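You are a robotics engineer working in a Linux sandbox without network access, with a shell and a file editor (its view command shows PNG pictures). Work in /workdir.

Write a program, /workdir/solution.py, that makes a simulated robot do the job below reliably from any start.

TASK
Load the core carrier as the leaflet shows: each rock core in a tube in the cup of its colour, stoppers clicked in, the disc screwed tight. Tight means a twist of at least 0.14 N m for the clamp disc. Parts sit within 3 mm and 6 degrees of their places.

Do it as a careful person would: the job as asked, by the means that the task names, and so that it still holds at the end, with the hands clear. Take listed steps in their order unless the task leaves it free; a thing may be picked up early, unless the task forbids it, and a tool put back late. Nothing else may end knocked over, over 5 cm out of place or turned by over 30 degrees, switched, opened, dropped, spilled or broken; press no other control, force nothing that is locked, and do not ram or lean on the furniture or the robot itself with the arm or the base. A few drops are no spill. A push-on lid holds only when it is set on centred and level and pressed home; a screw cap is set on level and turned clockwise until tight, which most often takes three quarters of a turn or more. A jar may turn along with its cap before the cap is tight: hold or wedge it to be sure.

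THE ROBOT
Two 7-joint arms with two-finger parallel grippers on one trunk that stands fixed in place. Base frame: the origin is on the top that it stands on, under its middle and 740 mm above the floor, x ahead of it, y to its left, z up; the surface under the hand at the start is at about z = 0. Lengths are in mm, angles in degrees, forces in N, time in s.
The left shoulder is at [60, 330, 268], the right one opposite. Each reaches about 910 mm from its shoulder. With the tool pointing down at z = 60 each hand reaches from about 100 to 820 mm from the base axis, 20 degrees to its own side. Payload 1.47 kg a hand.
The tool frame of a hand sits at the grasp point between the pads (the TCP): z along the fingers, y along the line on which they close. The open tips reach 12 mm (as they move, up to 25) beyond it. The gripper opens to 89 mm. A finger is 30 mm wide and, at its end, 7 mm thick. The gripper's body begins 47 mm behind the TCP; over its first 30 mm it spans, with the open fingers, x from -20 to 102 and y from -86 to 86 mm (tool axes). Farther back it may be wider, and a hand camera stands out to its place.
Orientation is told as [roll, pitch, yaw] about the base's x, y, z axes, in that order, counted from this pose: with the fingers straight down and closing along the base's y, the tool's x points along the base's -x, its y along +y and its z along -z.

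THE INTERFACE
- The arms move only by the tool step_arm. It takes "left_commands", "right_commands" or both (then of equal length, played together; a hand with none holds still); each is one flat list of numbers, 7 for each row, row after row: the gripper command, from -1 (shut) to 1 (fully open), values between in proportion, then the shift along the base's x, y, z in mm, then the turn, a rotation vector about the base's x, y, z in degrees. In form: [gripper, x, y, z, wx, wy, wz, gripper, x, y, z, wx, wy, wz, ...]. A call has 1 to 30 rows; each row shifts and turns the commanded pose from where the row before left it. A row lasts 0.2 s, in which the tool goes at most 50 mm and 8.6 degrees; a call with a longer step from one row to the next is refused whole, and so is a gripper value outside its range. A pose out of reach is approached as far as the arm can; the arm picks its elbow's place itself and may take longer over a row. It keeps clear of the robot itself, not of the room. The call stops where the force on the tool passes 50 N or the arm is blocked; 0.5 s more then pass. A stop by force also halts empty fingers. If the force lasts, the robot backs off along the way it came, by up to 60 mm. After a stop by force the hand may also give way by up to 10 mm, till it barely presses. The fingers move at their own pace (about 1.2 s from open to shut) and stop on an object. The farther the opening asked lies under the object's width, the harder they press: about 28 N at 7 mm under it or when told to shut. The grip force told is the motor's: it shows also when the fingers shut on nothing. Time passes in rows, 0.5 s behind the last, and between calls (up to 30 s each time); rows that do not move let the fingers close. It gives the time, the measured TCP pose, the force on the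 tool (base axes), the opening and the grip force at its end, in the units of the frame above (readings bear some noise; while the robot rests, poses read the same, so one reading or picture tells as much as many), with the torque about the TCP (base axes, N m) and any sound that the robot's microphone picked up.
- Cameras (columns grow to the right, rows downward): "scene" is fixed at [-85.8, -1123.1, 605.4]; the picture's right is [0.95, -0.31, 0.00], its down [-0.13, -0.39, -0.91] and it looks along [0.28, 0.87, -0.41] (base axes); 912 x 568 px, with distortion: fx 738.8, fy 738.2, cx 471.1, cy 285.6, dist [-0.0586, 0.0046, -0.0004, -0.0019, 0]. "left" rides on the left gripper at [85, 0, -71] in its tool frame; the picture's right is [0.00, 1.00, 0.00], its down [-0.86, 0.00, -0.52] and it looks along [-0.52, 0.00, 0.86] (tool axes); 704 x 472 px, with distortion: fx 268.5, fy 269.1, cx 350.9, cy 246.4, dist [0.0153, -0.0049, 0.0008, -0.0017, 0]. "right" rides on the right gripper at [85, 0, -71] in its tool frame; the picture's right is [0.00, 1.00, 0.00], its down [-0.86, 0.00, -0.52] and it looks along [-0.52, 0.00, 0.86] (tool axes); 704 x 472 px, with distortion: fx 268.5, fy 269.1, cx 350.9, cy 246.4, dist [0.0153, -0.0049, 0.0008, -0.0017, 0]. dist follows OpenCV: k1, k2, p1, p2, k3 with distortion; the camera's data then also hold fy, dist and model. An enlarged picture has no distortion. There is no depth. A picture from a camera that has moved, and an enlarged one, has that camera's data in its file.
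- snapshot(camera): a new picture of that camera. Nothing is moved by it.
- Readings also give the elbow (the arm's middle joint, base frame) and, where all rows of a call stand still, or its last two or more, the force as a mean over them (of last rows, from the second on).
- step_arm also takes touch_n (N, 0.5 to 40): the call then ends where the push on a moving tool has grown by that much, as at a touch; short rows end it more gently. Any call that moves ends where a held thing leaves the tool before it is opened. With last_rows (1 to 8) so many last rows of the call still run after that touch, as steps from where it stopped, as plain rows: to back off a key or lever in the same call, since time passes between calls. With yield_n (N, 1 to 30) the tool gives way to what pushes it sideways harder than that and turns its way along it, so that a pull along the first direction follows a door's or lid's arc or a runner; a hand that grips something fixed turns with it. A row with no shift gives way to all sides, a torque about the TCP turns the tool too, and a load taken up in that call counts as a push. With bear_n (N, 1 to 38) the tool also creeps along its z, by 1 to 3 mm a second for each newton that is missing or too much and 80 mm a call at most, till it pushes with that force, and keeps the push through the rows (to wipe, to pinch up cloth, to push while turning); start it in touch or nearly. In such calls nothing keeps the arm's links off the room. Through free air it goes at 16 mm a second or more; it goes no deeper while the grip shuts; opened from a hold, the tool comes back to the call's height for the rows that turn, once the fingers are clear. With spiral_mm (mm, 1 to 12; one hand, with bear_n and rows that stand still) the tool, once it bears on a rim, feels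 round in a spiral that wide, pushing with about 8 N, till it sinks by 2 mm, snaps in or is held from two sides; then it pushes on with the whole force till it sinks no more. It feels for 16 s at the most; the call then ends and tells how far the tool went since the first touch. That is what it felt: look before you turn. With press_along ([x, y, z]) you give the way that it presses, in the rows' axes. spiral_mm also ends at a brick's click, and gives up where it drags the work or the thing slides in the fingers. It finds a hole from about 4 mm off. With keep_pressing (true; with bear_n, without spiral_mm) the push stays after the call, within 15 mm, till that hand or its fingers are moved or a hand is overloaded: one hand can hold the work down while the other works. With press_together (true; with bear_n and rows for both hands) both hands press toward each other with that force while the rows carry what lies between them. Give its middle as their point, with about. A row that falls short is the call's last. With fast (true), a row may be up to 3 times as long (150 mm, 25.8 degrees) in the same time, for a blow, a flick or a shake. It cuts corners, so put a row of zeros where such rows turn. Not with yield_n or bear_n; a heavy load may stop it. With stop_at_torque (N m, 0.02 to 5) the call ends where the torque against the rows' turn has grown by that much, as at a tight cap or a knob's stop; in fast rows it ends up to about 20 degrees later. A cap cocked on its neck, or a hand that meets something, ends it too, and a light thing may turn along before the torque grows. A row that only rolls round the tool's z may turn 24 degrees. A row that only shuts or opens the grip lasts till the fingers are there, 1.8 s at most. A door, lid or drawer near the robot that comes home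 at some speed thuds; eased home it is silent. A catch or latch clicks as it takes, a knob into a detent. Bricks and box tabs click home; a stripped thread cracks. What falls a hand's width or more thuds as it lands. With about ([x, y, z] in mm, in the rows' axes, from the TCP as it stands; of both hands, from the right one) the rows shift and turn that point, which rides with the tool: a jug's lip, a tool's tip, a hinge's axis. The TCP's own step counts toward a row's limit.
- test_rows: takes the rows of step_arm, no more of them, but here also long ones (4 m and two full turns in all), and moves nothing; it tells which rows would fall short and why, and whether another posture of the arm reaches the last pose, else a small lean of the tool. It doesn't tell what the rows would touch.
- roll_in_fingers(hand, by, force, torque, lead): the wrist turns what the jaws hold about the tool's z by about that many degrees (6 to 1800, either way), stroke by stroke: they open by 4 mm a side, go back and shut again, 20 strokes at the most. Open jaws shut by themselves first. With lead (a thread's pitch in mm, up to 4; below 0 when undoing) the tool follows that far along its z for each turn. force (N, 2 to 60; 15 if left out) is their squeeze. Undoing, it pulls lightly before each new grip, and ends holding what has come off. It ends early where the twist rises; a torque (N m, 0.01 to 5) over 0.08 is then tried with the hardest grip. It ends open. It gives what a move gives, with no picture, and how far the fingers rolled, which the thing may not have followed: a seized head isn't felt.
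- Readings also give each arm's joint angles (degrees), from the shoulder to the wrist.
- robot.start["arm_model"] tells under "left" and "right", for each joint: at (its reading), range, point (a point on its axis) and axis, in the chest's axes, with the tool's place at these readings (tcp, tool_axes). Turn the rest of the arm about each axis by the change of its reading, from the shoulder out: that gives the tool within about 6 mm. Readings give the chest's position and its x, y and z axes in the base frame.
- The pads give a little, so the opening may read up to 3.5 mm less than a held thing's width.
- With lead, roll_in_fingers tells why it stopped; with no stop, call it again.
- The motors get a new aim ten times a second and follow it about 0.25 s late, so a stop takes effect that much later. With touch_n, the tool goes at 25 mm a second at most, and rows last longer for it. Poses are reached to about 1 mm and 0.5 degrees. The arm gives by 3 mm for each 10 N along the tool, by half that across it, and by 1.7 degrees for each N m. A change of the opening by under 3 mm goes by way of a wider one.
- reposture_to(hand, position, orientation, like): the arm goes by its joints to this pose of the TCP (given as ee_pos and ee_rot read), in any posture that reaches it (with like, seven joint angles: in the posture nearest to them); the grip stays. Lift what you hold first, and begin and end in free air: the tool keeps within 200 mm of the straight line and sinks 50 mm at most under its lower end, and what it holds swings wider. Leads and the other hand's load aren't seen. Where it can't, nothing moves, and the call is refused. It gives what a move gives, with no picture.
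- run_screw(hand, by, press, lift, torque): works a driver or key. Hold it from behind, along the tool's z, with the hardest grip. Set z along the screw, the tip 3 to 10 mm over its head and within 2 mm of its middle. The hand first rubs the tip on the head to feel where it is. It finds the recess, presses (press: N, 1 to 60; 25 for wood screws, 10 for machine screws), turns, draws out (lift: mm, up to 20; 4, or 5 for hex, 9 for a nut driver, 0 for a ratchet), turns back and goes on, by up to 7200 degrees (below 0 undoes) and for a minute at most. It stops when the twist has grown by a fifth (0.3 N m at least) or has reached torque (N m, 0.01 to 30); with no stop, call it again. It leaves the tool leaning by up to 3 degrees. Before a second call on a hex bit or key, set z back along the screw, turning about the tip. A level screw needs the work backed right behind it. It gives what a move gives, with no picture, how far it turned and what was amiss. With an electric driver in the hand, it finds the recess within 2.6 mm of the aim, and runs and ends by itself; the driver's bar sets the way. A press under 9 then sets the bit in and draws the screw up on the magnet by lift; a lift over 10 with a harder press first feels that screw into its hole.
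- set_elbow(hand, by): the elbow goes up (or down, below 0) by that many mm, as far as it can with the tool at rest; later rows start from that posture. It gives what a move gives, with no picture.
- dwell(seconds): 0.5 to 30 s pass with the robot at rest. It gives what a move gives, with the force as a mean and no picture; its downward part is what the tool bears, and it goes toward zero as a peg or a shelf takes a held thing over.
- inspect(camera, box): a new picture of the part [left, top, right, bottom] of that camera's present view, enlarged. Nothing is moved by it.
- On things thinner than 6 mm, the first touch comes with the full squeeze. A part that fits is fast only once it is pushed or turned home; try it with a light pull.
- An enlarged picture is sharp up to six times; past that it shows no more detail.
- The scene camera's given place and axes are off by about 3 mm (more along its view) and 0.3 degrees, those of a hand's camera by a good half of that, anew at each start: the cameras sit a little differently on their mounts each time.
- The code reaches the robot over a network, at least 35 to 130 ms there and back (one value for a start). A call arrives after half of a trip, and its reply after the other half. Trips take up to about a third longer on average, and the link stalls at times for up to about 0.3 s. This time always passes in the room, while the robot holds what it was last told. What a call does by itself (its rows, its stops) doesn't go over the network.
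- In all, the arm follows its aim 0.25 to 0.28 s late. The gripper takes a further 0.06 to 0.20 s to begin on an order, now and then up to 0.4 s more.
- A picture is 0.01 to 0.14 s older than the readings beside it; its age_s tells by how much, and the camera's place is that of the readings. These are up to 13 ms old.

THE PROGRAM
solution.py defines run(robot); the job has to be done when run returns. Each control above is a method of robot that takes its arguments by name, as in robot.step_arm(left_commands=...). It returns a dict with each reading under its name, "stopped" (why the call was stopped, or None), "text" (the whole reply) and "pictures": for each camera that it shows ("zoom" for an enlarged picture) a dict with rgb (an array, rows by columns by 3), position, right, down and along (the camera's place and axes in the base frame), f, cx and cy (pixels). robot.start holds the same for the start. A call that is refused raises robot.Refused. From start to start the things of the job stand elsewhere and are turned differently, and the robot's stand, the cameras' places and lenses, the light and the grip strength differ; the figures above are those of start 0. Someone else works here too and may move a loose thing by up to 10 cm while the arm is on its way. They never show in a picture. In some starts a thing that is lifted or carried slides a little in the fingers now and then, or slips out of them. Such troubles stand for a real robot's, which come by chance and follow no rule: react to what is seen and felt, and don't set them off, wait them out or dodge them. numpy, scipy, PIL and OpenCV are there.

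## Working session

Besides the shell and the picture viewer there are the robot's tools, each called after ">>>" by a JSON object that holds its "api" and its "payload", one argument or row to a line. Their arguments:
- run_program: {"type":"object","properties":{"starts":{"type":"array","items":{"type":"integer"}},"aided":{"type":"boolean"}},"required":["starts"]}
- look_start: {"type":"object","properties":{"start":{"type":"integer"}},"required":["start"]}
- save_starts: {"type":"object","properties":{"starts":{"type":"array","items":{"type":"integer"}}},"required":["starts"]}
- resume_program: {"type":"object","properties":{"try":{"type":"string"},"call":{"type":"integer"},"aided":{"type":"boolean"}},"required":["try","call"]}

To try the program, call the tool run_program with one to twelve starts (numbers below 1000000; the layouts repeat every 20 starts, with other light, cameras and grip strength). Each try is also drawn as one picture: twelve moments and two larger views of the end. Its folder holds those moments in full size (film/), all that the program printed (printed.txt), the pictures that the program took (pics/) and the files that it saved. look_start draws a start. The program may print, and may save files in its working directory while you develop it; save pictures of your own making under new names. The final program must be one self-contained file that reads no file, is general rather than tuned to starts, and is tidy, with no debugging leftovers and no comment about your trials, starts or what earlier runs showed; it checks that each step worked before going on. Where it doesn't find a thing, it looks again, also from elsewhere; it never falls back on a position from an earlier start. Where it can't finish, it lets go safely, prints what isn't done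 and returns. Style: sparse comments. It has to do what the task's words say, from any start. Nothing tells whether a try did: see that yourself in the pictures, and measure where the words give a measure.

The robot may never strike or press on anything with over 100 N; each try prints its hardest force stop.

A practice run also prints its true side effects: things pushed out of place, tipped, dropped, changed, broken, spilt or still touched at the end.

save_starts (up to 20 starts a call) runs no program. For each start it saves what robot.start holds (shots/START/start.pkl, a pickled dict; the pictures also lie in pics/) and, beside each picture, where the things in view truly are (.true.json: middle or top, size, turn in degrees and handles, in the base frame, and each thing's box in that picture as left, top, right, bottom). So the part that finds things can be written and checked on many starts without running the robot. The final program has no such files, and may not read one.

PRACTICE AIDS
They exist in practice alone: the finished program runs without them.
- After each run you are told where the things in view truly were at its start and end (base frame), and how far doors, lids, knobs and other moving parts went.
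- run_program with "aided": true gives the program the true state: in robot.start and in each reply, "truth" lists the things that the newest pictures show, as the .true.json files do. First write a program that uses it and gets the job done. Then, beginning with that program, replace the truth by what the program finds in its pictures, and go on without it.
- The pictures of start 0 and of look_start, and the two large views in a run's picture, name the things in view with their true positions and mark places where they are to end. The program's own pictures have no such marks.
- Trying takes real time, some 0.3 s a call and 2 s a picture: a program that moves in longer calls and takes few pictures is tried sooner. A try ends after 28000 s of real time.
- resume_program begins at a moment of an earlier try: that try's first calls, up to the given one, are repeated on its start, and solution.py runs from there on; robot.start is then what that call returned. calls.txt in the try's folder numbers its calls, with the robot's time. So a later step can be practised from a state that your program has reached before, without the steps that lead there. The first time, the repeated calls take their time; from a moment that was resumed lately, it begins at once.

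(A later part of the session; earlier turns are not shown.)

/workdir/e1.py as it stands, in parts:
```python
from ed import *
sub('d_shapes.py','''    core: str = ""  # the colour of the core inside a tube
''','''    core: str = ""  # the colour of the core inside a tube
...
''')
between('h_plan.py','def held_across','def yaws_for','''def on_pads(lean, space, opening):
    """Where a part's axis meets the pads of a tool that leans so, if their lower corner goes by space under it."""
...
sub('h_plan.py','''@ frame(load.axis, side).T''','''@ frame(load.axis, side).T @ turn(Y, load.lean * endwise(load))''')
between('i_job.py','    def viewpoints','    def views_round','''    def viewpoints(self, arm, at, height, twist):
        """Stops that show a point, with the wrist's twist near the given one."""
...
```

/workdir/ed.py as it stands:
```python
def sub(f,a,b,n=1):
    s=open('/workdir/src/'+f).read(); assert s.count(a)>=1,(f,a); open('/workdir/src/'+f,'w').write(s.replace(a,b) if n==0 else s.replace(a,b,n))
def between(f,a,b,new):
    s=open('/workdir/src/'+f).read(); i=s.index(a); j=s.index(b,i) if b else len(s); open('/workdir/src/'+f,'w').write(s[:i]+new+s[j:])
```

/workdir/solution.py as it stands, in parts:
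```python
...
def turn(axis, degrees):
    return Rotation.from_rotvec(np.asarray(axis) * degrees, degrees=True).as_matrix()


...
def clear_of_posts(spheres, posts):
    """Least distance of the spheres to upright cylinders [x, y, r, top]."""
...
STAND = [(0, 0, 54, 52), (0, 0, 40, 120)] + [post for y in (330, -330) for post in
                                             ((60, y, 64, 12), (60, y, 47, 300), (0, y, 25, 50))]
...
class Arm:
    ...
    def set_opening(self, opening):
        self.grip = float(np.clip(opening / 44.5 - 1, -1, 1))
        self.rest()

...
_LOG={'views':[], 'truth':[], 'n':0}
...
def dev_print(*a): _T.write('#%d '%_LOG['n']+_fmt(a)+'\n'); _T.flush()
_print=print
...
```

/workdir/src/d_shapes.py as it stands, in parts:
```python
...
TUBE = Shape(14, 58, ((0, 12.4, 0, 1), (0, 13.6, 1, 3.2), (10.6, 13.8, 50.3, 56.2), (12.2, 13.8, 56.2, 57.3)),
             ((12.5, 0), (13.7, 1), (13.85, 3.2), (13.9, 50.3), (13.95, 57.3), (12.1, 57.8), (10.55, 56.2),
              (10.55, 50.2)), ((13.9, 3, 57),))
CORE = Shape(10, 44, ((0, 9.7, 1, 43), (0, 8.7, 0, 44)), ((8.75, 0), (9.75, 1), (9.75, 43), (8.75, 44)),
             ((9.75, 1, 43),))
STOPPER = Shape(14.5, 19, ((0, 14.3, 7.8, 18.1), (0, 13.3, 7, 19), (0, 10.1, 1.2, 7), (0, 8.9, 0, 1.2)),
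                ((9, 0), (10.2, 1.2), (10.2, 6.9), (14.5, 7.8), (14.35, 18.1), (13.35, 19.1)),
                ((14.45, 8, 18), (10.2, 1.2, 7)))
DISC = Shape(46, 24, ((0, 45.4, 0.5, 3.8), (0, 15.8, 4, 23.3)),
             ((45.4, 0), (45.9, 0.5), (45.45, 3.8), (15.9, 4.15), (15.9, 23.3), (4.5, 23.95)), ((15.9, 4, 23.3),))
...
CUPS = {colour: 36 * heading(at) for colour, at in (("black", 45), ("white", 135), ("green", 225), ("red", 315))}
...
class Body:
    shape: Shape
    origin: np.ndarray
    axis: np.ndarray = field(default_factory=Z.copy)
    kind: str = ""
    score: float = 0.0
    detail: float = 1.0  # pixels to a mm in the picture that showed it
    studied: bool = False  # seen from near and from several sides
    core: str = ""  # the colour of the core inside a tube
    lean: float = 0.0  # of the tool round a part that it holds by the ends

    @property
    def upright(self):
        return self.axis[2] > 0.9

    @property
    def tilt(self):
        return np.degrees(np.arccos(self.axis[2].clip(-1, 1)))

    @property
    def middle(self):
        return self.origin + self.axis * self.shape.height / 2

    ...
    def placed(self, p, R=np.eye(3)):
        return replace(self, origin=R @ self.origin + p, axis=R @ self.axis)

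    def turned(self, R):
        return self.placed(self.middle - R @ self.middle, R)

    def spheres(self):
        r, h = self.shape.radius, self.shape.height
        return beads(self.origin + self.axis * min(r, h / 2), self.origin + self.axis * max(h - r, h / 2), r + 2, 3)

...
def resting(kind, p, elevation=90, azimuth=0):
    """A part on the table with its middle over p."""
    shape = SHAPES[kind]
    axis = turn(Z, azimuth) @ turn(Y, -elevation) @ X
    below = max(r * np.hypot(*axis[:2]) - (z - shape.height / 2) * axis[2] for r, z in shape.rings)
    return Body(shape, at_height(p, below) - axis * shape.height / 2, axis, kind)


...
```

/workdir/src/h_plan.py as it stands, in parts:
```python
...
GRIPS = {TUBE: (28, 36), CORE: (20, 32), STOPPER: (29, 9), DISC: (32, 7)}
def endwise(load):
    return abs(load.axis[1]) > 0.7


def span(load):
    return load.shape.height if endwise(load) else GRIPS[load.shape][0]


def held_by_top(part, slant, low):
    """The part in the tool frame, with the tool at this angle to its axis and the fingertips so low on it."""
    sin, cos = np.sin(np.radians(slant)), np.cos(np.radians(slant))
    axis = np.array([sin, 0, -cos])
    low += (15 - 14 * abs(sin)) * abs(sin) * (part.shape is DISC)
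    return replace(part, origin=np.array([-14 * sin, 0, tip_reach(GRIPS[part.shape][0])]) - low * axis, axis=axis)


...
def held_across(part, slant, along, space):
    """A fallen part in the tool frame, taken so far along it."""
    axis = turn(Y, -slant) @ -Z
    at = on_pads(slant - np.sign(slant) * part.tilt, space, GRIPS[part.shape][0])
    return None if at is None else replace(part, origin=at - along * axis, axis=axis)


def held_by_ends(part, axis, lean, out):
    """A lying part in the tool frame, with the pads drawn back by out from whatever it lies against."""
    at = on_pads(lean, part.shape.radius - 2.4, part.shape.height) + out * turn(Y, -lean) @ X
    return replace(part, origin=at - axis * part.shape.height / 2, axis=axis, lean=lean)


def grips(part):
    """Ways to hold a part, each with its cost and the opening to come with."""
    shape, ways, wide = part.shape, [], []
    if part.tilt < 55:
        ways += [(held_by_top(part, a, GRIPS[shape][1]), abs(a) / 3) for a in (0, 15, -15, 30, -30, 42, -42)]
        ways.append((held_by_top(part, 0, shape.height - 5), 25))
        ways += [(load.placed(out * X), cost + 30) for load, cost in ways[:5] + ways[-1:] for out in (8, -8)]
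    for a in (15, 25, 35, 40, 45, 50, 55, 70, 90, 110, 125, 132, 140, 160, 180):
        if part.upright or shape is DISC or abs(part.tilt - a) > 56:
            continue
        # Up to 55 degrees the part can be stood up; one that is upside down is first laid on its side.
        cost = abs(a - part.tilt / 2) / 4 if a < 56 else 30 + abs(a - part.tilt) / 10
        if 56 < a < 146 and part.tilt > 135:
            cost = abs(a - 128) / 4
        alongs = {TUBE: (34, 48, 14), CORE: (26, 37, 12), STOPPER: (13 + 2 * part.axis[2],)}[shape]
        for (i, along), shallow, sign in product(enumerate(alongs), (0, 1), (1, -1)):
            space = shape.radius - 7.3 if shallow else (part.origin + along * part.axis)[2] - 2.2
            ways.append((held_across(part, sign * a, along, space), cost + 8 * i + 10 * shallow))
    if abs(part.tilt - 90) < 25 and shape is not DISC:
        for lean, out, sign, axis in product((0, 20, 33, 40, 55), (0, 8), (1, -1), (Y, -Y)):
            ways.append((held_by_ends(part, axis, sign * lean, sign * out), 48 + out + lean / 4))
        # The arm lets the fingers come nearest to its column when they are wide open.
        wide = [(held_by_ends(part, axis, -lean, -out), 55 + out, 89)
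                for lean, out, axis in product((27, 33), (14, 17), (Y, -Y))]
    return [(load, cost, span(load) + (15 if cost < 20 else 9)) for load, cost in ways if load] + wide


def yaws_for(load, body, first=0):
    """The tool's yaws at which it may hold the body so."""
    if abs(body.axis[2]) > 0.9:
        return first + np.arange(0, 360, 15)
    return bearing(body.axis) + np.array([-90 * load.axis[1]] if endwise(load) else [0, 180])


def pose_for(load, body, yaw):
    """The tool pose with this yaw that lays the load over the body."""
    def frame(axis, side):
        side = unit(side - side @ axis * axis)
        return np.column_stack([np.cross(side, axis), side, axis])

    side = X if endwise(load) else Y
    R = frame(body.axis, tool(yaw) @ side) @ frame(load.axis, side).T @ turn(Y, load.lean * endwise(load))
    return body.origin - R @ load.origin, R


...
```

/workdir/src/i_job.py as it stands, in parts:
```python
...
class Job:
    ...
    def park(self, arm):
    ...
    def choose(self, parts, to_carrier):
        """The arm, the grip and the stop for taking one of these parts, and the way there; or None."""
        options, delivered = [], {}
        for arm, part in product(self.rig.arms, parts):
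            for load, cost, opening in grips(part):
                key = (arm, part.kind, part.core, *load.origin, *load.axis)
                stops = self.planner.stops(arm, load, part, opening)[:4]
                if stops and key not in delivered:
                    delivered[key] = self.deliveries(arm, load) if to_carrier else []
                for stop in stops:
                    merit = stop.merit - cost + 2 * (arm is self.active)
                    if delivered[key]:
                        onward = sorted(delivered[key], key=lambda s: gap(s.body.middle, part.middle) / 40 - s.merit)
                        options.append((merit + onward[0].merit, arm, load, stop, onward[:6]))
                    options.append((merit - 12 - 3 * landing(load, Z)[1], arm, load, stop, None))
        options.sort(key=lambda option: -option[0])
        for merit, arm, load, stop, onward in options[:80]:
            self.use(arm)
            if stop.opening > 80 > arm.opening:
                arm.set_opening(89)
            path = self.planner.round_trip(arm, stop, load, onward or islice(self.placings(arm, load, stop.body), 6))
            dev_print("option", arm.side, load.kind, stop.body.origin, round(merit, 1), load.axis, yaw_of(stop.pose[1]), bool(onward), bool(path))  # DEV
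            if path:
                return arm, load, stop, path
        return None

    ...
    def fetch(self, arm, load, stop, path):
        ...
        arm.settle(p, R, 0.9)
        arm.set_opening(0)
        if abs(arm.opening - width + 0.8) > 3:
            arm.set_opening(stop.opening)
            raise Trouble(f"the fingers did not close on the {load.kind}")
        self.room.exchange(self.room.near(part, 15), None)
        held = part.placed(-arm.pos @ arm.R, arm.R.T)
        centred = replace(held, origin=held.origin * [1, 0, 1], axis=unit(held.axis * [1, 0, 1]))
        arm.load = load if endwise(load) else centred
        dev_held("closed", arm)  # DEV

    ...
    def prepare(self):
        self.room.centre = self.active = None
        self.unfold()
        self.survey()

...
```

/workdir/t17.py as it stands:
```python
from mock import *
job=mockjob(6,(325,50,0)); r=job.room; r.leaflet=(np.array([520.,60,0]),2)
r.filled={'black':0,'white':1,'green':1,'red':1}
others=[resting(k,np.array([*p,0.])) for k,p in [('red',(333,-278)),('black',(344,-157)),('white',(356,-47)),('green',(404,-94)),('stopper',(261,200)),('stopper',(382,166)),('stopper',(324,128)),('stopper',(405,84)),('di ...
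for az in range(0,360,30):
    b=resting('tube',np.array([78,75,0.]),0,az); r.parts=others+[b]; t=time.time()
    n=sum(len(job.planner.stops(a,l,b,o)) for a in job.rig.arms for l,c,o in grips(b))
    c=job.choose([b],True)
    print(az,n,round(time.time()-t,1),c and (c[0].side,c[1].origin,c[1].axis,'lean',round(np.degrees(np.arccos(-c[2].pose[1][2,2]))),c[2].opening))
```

```bash
cd /workdir && python - <<'EOF'
from ed import *
sub('d_shapes.py','''    lean: float = 0.0  # of the tool round a part that it holds by the ends
''','''    lean: float = 0.0  # of the tool round a part that it holds by the ends
    skew: float = 0.0  # by which the closing fingers will turn it on the table
''')
between('h_plan.py','def grips(part):','def yaws_for(','''def top_grips(part):
    ways = [(held_by_top(part, a, GRIPS[part.shape][1]), abs(a) / 3) for a in (0, 15, -15, 30, -30, 42, -42)]
    ways.append((held_by_top(part, 0, part.shape.height - 5), 25))
    ways += [(load.placed(out * X), cost + 30) for load, cost in ways[:5] + ways[-1:] for out in (8, -8)]
    return [(load, cost, 15 if cost < 20 else 9) for load, cost in ways]


def side_grips(part):
    """Up to a slant of 55 degrees the part can be stood up; one that is upside down is first laid on its side."""
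    shape, ways = part.shape, []
    alongs = {TUBE: (34, 48, 14), CORE: (26, 37, 12), STOPPER: np.array([13, 7, 19]) + 2 * part.axis[2]}[shape]
    for a, sign in product((15, 25, 35, 40, 45, 50, 55, 70, 90, 110, 125, 132, 140, 160, 180), (1, -1)):
        if abs(part.tilt - a) > 56:
            continue
        base = abs(a - part.tilt / 2) / 4 if a < 56 else 30 + abs(a - part.tilt) / 10
        if 56 < a < 146 and part.tilt > 135:
            base = abs(a - 128) / 4
        for (i, along), shallow in product(enumerate(alongs), (0, 1)):
            space = shape.radius - 7.3 if shallow else (part.origin + along * part.axis)[2] - 2.2
            cost = base + 8 * i + 10 * shallow + 25 * (i > 0 and shape is STOPPER)
            ways.append((held_across(part, sign * a, along, space), cost, 15 if cost < 20 else 9))
        if a in (45, 55, 70, 110, 125, 132) and abs(part.tilt - 90) < 5 and shape is not STOPPER:
            load = held_across(part, sign * a, shape.height / 2, part.middle[2] - 2.2)
            ways += [(replace(load, skew=skew), 45 + abs(skew) / 2, 9 + 0.8 * abs(skew)) for skew in (18, -18, 35, -35)
                     if load and clear_of_posts(part.turned(turn(Z, skew)).spheres(), STAND) > -3]
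    return [way for way in ways if way[0]]


def end_grips(part):
    ways = [(held_by_ends(part, axis, sign * lean, sign * out), 48 + out + lean / 4, 9)
            for lean, out, sign, axis in product((0, 20, 33, 40, 55), (0, 8), (1, -1), (Y, -Y))]
    # The arm lets the fingers come nearest to its column when they are wide open.
    return ways + [(held_by_ends(part, axis, -lean, -out), 55 + out, 89)
                   for lean, out, axis in product((27, 33), (14, 17), (Y, -Y))]


def grips(part):
    """Ways to hold a part, each with its cost and the opening to come with."""
    ways = top_grips(part) if part.tilt < 55 else []
    if not part.upright and part.shape is not DISC:
        ways += side_grips(part) + (end_grips(part) if abs(part.tilt - 90) < 25 else [])
    return [(load, cost, min(89, span(load) + play)) for load, cost, play in ways]


''')
sub('h_plan.py','''    side = X if endwise(load) else Y
''','''    side, body = X if endwise(load) else Y, body.turned(turn(Z, load.skew)) if load.skew else body
''')
sub('i_job.py','''        arm.load = load if endwise(load) else centred
''','''        arm.load = replace(load, skew=0.0) if endwise(load) or load.skew else centred
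''')
sub('i_job.py','''key = (arm, part.kind, part.core, *load.origin, *load.axis)''','''key = (arm, part.kind, part.core, load.skew, *load.origin, *load.axis)''')
EOF
python t17.py | sed -n 5,10p; ./build.sh; cat > ex_cov2.py <<'EOF'
def run(robot):
    job=Job(robot); job.prepare(); r=job.room; job.park(job.active); r.filled=dict.fromkeys(CUPS,0)
    for a in job.rig.arms: a.set_opening(89)
    job.use=lambda arm:None
    for t in "tube -48 -274 209 0 | stopper -46 -70 172 0 | tube -28 244 140 8 | tube 64 -72 211 86 | red -23 257 270 0 | red -20 -298 45 0 | tube 26 93 240 15 | red 66 57 71 8 | stopper -43 -60 254 0 | tube 35 -244 253 0 | stopper 38 222 265 0 | red -21 -366 4 0 | tube -18 104 174 1 | stopper 143 -302 167 27 | stopper 140 314 327 15 | tube 9 -251 213 6 | red 1 91 192 57 | tube -47 305 20 0 | tube 18 -83 266 0 | tube -60 -325 284 0 | tube 78 75 153 0".split('|'):
        kind,x,y,az,_=t.split()
        b=replace(resting(kind,np.array([int(x),int(y),0.]),0,int(az)),studied=True); r.parts=[b]; job.active=None
        dev_print('CASE',t); n1=_LOG['n']; t0=_time.process_time(); c=job.choose([b],True)
        _print(kind,x,y,az,_LOG['n']-n1,round(_time.process_time()-t0),c and (c[0].side,c[1].skew,c[1].lean))
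EOF
cat ex_cov2.py >> solution.py
```

```text
120 73 2.0 ('left', array([48.  ,  0.  , 13.25]), array([-1.,  0., -0.]), 'lean', 0, 37)
150 93 2.6 ('right', array([-28.82,   0.  ,  -3.25]), array([0.74, 0.  , 0.67]), 'lean', 42, 37)
180 124 2.4 ('left', array([31.95,  0.  ,  6.33]), array([-0.94,  0.  ,  0.34]), 'lean', 20, 37)
210 113 2.0 ('right', array([31.95,  0.  ,  6.33]), array([-0.94,  0.  ,  0.34]), 'lean', 20, 37)
240 74 2.0 ('right', array([31.95,  0.  ,  6.33]), array([-0.94,  0.  ,  0.34]), 'lean', 20, 37)
270 53 1.9 ('right', array([31.95,  0.  ,  6.33]), array([-0.94,  0.  ,  0.34]), 'lean', 20, 37)
2013 solution.py
```

>>> {"api": "run_program", "payload": {
  "starts": [60],
  "aided": true
}}

```text
start 60: the program ran to its end; ended at 197 s after 335 calls; force stops 0; side effects: none; picture: runs/036_start60/film.png
truly, at the start (base frame, mm): core tube middle [242.0, 213.0, 29.0], turned 106.0 degrees; red rock core middle [404.0, -4.0, 22.0], turned 14.0 degrees; core tube middle [468.0, 37.0, 29.0], turned 140.0 degrees; black rock core middle [265.0, -213.0, 22.0], turned 125.0 degrees; core tube middle [452.0, 267.0, 29.0], turned -48.0 degrees; white rock core middle [270.0, -256.0, 22.0], turned 45.0 degrees; core tube middle [222.0, 67.0, 29.0], turned -47.0 degrees; green rock core middle [275.0, -130.0, 22.0], turned 121.0 degrees; tube stopper middle [211.0, 161.0, 10.0], turned 31.0 degrees; tube stopper middle [393.0, 56.0, 10.0], turned -133.0 degrees; tube stopper middle [223.0, -78.0, 10.0], turned -105.0 degrees; tube stopper middle [423.0, -154.0, 10.0], turned -44.0 degrees; clamp disc middle [362.0, -305.0, 12.0], turned 81.0 degrees; core carrier leaflet middle [614.0, -50.0, 133.0], turned -90.0 degrees
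truly, at the end (base frame, mm): core tube middle [242.0, 213.0, 29.0], turned 106.0 degrees; red rock core middle [404.0, -4.0, 22.0], turned 14.0 degrees; core tube middle [468.0, 37.0, 29.0], turned 140.0 degrees; black rock core middle [265.0, -213.0, 22.0], turned 125.0 degrees; core tube middle [452.0, 267.0, 29.0], turned -48.0 degrees; white rock core middle [270.0, -256.0, 22.0], turned 45.0 degrees; core tube middle [222.0, 67.0, 29.0], turned -47.0 degrees; green rock core middle [275.0, -130.0, 22.0], turned 121.0 degrees; tube stopper middle [211.0, 161.0, 10.0], turned 31.0 degrees; tube stopper middle [393.0, 56.0, 10.0], turned -133.0 degrees; tube stopper middle [223.0, -78.0, 10.0], turned -105.0 degrees; tube stopper middle [423.0, -154.0, 10.0], turned -44.0 degrees; clamp disc middle [362.0, -305.0, 12.0], turned 81.0 degrees
tube -48 -274 209 2 3 None
stopper -46 -70 172 0 2 None
tube -28 244 140 11 5 None
tube 64 -72 211 86 5 ('right', -35, 0.0)
red -23 257 270 0 4 None
red -20 -298 45 0 1 None
tube 26 93 240 19 3 ('left', -35, 0.0)
red 66 57 71 10 1 ('right', -35, 0.0)
stopper -43 -60 254 0 2 None
tube 35 -244 253 0 2 None
stopper 38 222 265 2 1 ('left', 0.0, 0.0)
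red -21 -366 4 0 0 None
tube -18 104 174 1 10 None
stopper 143 -302 167 39 3 None
stopper 140 314 327 11 1 ('left', 0.0, 0.0)
tube 9 -251 213 6 3 None
red 1 91 192 63 4 None
tube -47 305 20 0 3 None
tube 18 -83 266 2 2 None
tube -60 -325 284 0 2 None
tube 78 75 153 5 1 ('right', 0.0, 0.0)
```

```bash
cd /workdir && ls && cat build.sh && wc -l src/*
```

```text
all_truth.txt
best_dev_1.py
best_dev_2.py
best_dev_3.py
build.sh
col1.py
e1.py
ed.py
ends.py
ex_col.py
ex_cov.py
ex_cov2.py
ex_data.py
ex_end.py
ex_reach.py
exlib.py
final_1.py
geo1.py
kin1.py
maps.py
mock.py
o1.txt
o2.txt
pics
runs
shots
slips.py
solution.py
src
src_v1
start0
t0.py
t1.py
t10.py
t11.py
t12.py
t13.py
t14.py
t15.py
t16.py
t17.py
t2.py
t3.py
t4.py
t5.py
t6.py
t7.py
t8.py
t9.py
tr.sh
vt.py
#!/bin/bash
# ./build.sh [final]
cd /workdir
if [ "$1" = final ]; then cat src/[a-y]_*.py | grep -v '# DEV$' > solution.py; else cat src/[a-z]_*.py > solution.py; fi
python -c "import ast;ast.parse(open('solution.py').read())" && wc -l solution.py
   13 src/a_head.py
   97 src/b_geom.py
  206 src/c_arm.py
  191 src/d_shapes.py
  235 src/e_view.py
  241 src/f_find.py
  120 src/g_room.py
  235 src/h_plan.py
  583 src/i_job.py
   92 src/z_dev.py
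 2013 total
```

```bash
cd /workdir && cat src/h_plan.py
```

```text
# ---------------------------------------------------------------- planning

# Width between the pads, and the height up an upright part that the fingertips come down to.
GRIPS = {TUBE: (28, 36), CORE: (20, 32), STOPPER: (29, 9), DISC: (32, 7)}


def endwise(load):
    return abs(load.axis[1]) > 0.7


def span(load):
    return load.shape.height if endwise(load) else GRIPS[load.shape][0]


def held_by_top(part, slant, low):
    """The part in the tool frame, with the tool at this angle to its axis and the fingertips so low on it."""
    sin, cos = np.sin(np.radians(slant)), np.cos(np.radians(slant))
    axis = np.array([sin, 0, -cos])
    low += (15 - 14 * abs(sin)) * abs(sin) * (part.shape is DISC)
    return replace(part, origin=np.array([-14 * sin, 0, tip_reach(GRIPS[part.shape][0])]) - low * axis, axis=axis)


def on_pads(lean, space, opening):
    """Where a part's axis meets the pads of a tool that leans so, if their lower corner goes by space under it."""
    sin, cos = abs(np.sin(np.radians(lean))), np.cos(np.radians(lean))
    out = np.clip(15 - (space - 5.5 * cos) / (sin + 1e-6), 0, 10)
    deep = min(12, (space - (15 - out) * sin) / cos)
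    return np.array([-np.sign(lean) * out, 0, tip_reach(opening) - deep]) if deep > 2.4 else None


def held_across(part, slant, along, space):
    """A fallen part in the tool frame, taken so far along it."""
    axis = turn(Y, -slant) @ -Z
    at = on_pads(slant - np.sign(slant) * part.tilt, space, GRIPS[part.shape][0])
    return None if at is None else replace(part, origin=at - along * axis, axis=axis)


def held_by_ends(part, axis, lean, out):
    """A lying part in the tool frame, with the pads drawn back by out from whatever it lies against."""
    at = on_pads(lean, part.shape.radius - 2.4, part.shape.height) + out * turn(Y, -lean) @ X
    return replace(part, origin=at - axis * part.shape.height / 2, axis=axis, lean=lean)


def top_grips(part):
    ways = [(held_by_top(part, a, GRIPS[part.shape][1]), abs(a) / 3) for a in (0, 15, -15, 30, -30, 42, -42)]
    ways.append((held_by_top(part, 0, part.shape.height - 5), 25))
    ways += [(load.placed(out * X), cost + 30) for load, cost in ways[:5] + ways[-1:] for out in (8, -8)]
    return [(load, cost, 15 if cost < 20 else 9) for load, cost in ways]


def side_grips(part):
    """Up to a slant of 55 degrees the part can be stood up; one that is upside down is first laid on its side."""
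    shape, ways = part.shape, []
    alongs = {TUBE: (34, 48, 14), CORE: (26, 37, 12), STOPPER: np.array([13, 7, 19]) + 2 * part.axis[2]}[shape]
    for a, sign in product((15, 25, 35, 40, 45, 50, 55, 70, 90, 110, 125, 132, 140, 160, 180), (1, -1)):
        if abs(part.tilt - a) > 56:
            continue
        base = abs(a - part.tilt / 2) / 4 if a < 56 else 30 + abs(a - part.tilt) / 10
        if 56 < a < 146 and part.tilt > 135:
            base = abs(a - 128) / 4
        for (i, along), shallow in product(enumerate(alongs), (0, 1)):
            space = shape.radius - 7.3 if shallow else (part.origin + along * part.axis)[2] - 2.2
            cost = base + 8 * i + 10 * shallow + 25 * (i > 0 and shape is STOPPER)
            ways.append((held_across(part, sign * a, along, space), cost, 15 if cost < 20 else 9))
        if a in (45, 55, 70, 110, 125, 132) and abs(part.tilt - 90) < 5 and shape is not STOPPER:
            load = held_across(part, sign * a, shape.height / 2, part.middle[2] - 2.2)
            ways += [(replace(load, skew=skew), 45 + abs(skew) / 2, 9 + 0.8 * abs(skew)) for skew in (18, -18, 35, -35)
                     if load and clear_of_posts(part.turned(turn(Z, skew)).spheres(), STAND) > -3]
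    return [way for way in ways if way[0]]


def end_grips(part):
    ways = [(held_by_ends(part, axis, sign * lean, sign * out), 48 + out + lean / 4, 9)
            for lean, out, sign, axis in product((0, 20, 33, 40, 55), (0, 8), (1, -1), (Y, -Y))]
    # The arm lets the fingers come nearest to its column when they are wide open.
    return ways + [(held_by_ends(part, axis, -lean, -out), 55 + out, 89)
                   for lean, out, axis in product((27, 33), (14, 17), (Y, -Y))]


def grips(part):
    """Ways to hold a part, each with its cost and the opening to come with."""
    ways = top_grips(part) if part.tilt < 55 else []
    if not part.upright and part.shape is not DISC:
        ways += side_grips(part) + (end_grips(part) if abs(part.tilt - 90) < 25 else [])
    return [(load, cost, min(89, span(load) + play)) for load, cost, play in ways]


def yaws_for(load, body, first=0):
    """The tool's yaws at which it may hold the body so."""
    if abs(body.axis[2]) > 0.9:
        return first + np.arange(0, 360, 15)
    return bearing(body.axis) + np.array([-90 * load.axis[1]] if endwise(load) else [0, 180])


def pose_for(load, body, yaw):
    """The tool pose with this yaw that lays the load over the body."""
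    def frame(axis, side):
        side = unit(side - side @ axis * axis)
        return np.column_stack([np.cross(side, axis), side, axis])

    side, body = X if endwise(load) else Y, body.turned(turn(Z, load.skew)) if load.skew else body
    R = frame(body.axis, tool(yaw) @ side) @ frame(load.axis, side).T @ turn(Y, load.lean * endwise(load))
    return body.origin - R @ load.origin, R


def raised(pose, z):
    return at_height(pose[0], z), pose[1]


def way_out(pose):
    """The hand's way up from a pose: straight, but backward from the mast's foot and still more from a column's."""
    p, R = pose
    post, back = np.array(min(STAND, key=lambda post: gap(post, p)))[:2], -R[:, 2] * [1, 1, 0]
    if gap(post, p) < 125 and (p[:2] - post) @ back[:2] > 0:
        return Z + (3.5 if post[1] else 1.3) * back
    return Z


@dataclass
class Stop:
    """A pose that a hand comes down to, with its fingers' opening and the part that they work on."""
    pose: tuple
    opening: float
    body: Body = None
    merit: float = 0.0
    colour: str = None


class Planner:
    def __init__(self, rig, room):
        self.rig, self.room = rig, room

    def stops(self, arm, load, body, opening):
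        """The ways to have the load at the body's place with room for the hand, best first."""
        posts, hand, stops = self.room.posts(body), hand_spheres(opening), []
        other = self.rig.other(arm).shoulder
        for yaw in yaws_for(load, body, self.room.yaw):
            p, R = pose = pose_for(load, body, yaw)
            wrist = p - 300 * R[:, 2]
            twist, stretch = abs(arm.twist(p, R)), gap(wrist, arm.shoulder)
            if R[2, 2] > -0.55 or twist > 168 or not 195 < stretch < 720:
                continue
            spheres = moved(hand, p, R)
            room = min(self.room.clearance(spheres, posts),
                       clear_of_spheres(spheres[:17] + [0, 0, 100, 0], column(other)))
            if room > 1.5:
                strain = np.array([(twist - 110) / 15, twist / 200, (270 - stretch) / 8, (stretch - 500) / 40,
                                   (250 - gap(wrist, other)) / 6])
                stops.append(Stop(pose, opening, body, min(room, 9) - strain.clip(0).sum()))
        return sorted(stops, key=lambda stop: -stop.merit)

    def roomy(self, arm, stop):
        """Whether the whole arm has ample room at this stop."""
        q = arm.upright_posture(*stop.pose) if stop.merit > 5 else None
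        return q is not None and self.room.clearance(arm.link_spheres(q)[1:], self.room.posts()) > 30

    def walk(self, arm, q, poses, spheres, posts, margin):
        """The joint angles after these poses, or None if the arm would not pass freely."""
        other = self.rig.other(arm)
        others = np.vstack([other.link_spheres(other.joints), moved(hand_spheres(89), other.pos, other.R)[:17]])
        for p, R in poses:
            q = arm.solve(q, p, R, 5)
            if q is None:
                return None
            hand, links = moved(spheres, p, R), arm.link_spheres(q)
            if (self.room.clearance(hand, posts) < margin or self.room.clearance(links[1:], posts) < min(margin, 8)
                    or clear_of_spheres(np.vstack([hand, links]), others) < min(margin, 8)):
                return None
        return q

    def sweeps_free(self, arm, q0, q1):
        """Whether the arm passes well clear of all things when its joints go straight from q0 to q1."""
        posts, hand = self.room.posts(), hand_spheres(89)
        swept = (np.vstack([moved(hand, *arm.forward(q)[:2]), arm.link_spheres(q)[1:]])
                 for q in np.linspace(q0, q1, 12))
        return all(self.room.clearance(spheres, posts) > 25 for spheres in swept)

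    def routes(self, arm, q, start, stop, load=None):
        """Yields ways up from start, across and down to the stop, each with its last joint angles."""
        posts, hand = self.room.posts(), hand_spheres(stop.opening)
        laden = hand if load is None else np.vstack([hand, load.spheres()])

        def outward(pose):
            p, R = pose
            return at_height(arm.shoulder + max(340, gap(p, arm.shoulder)) * heading(arm.azimuth(p)), p[2]), R

        def lifted(pose, height):
            below = moved(laden, *pose)
            return pose[0] + max(0, height - (below[:, 2] - below[:, 3]).min()) * way_out(pose), pose[1]

        for height, detour, curved in ((72, 0, 0), (88, 0, 0), (112, 0, 0), (112, 0, 1), (112, 1, 1), (200, 0, 1),
                                       (200, 1, 1)):
            first, last = lifted(start, height), lifted(stop.pose, height)
            corners = [first, outward(first), outward(last), last] if detour else [first, last]
            up, down = line(start, first), line(last, stop.pose, 20)
            across = [pose for a, b in zip(corners, corners[1:]) for pose in swing(arm, a, b, curved)]
            end = q
            for leg in ((up, hand, posts, -np.inf), (across, laden, posts, 8),
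                        (down, hand, self.room.posts(stop.body), 1)):
                if end is not None:
                    end = self.walk(arm, end, *leg)
            if end is not None:
                yield [up, across, down], end

    def route(self, arm, stops, tries=12):
        """The first of these stops that the hand can get to, and the poses that lead over it."""
        ways = ((stop, legs) for stop in stops if arm.upright_posture(*stop.pose) is not None
                for legs, _ in self.routes(arm, arm.joints, (arm.pos, arm.R), stop, arm.load))
        return next(((stop, up + across) for stop, (up, across, down) in islice(ways, tries)
                     if arm.in_reach([up, across, down])), None)

    def escape(self, arm):
        """A place a little higher and aside that the hand can get to when it is hemmed in; or None."""
        p, R, hand = arm.pos, arm.R, hand_spheres(arm.opening)
        spheres = hand if arm.load is None else np.vstack([hand, arm.load.spheres()])
        posts, away = self.room.posts(), bearing(p - self.rig.other(arm).shoulder)
        least = min(2, self.room.clearance(moved(spheres, p, R), posts) - 0.5)
        for aside, angle in product((12, 30, 60), (0, 45, -45, 90, -90, 135, -135, 180)):
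            poses = line((p, R), (p + 40 * Z + aside * heading(away + angle), R), 10)
            free = all(self.room.clearance(moved(spheres, *pose), posts) > least for pose in poses)
            if free and arm.in_reach([poses]):
                return poses[-1][0]
        return None

    def round_trip(self, arm, stop, load, onward):
        """The poses that lead over a stop, provided that the hand gets on from there with the load."""
        if arm.upright_posture(*stop.pose) is None:
            return None
        for legs, q in islice(self.routes(arm, arm.joints, (arm.pos, arm.R), stop), 3):
            if arm.in_reach(legs):
                ways = (way for goal in onward for way, _ in islice(self.routes(arm, q, stop.pose, goal, load), 3))
                return legs[0] + legs[1] if any(arm.in_reach(legs + way) for way in islice(ways, 4)) else None
        return None
```

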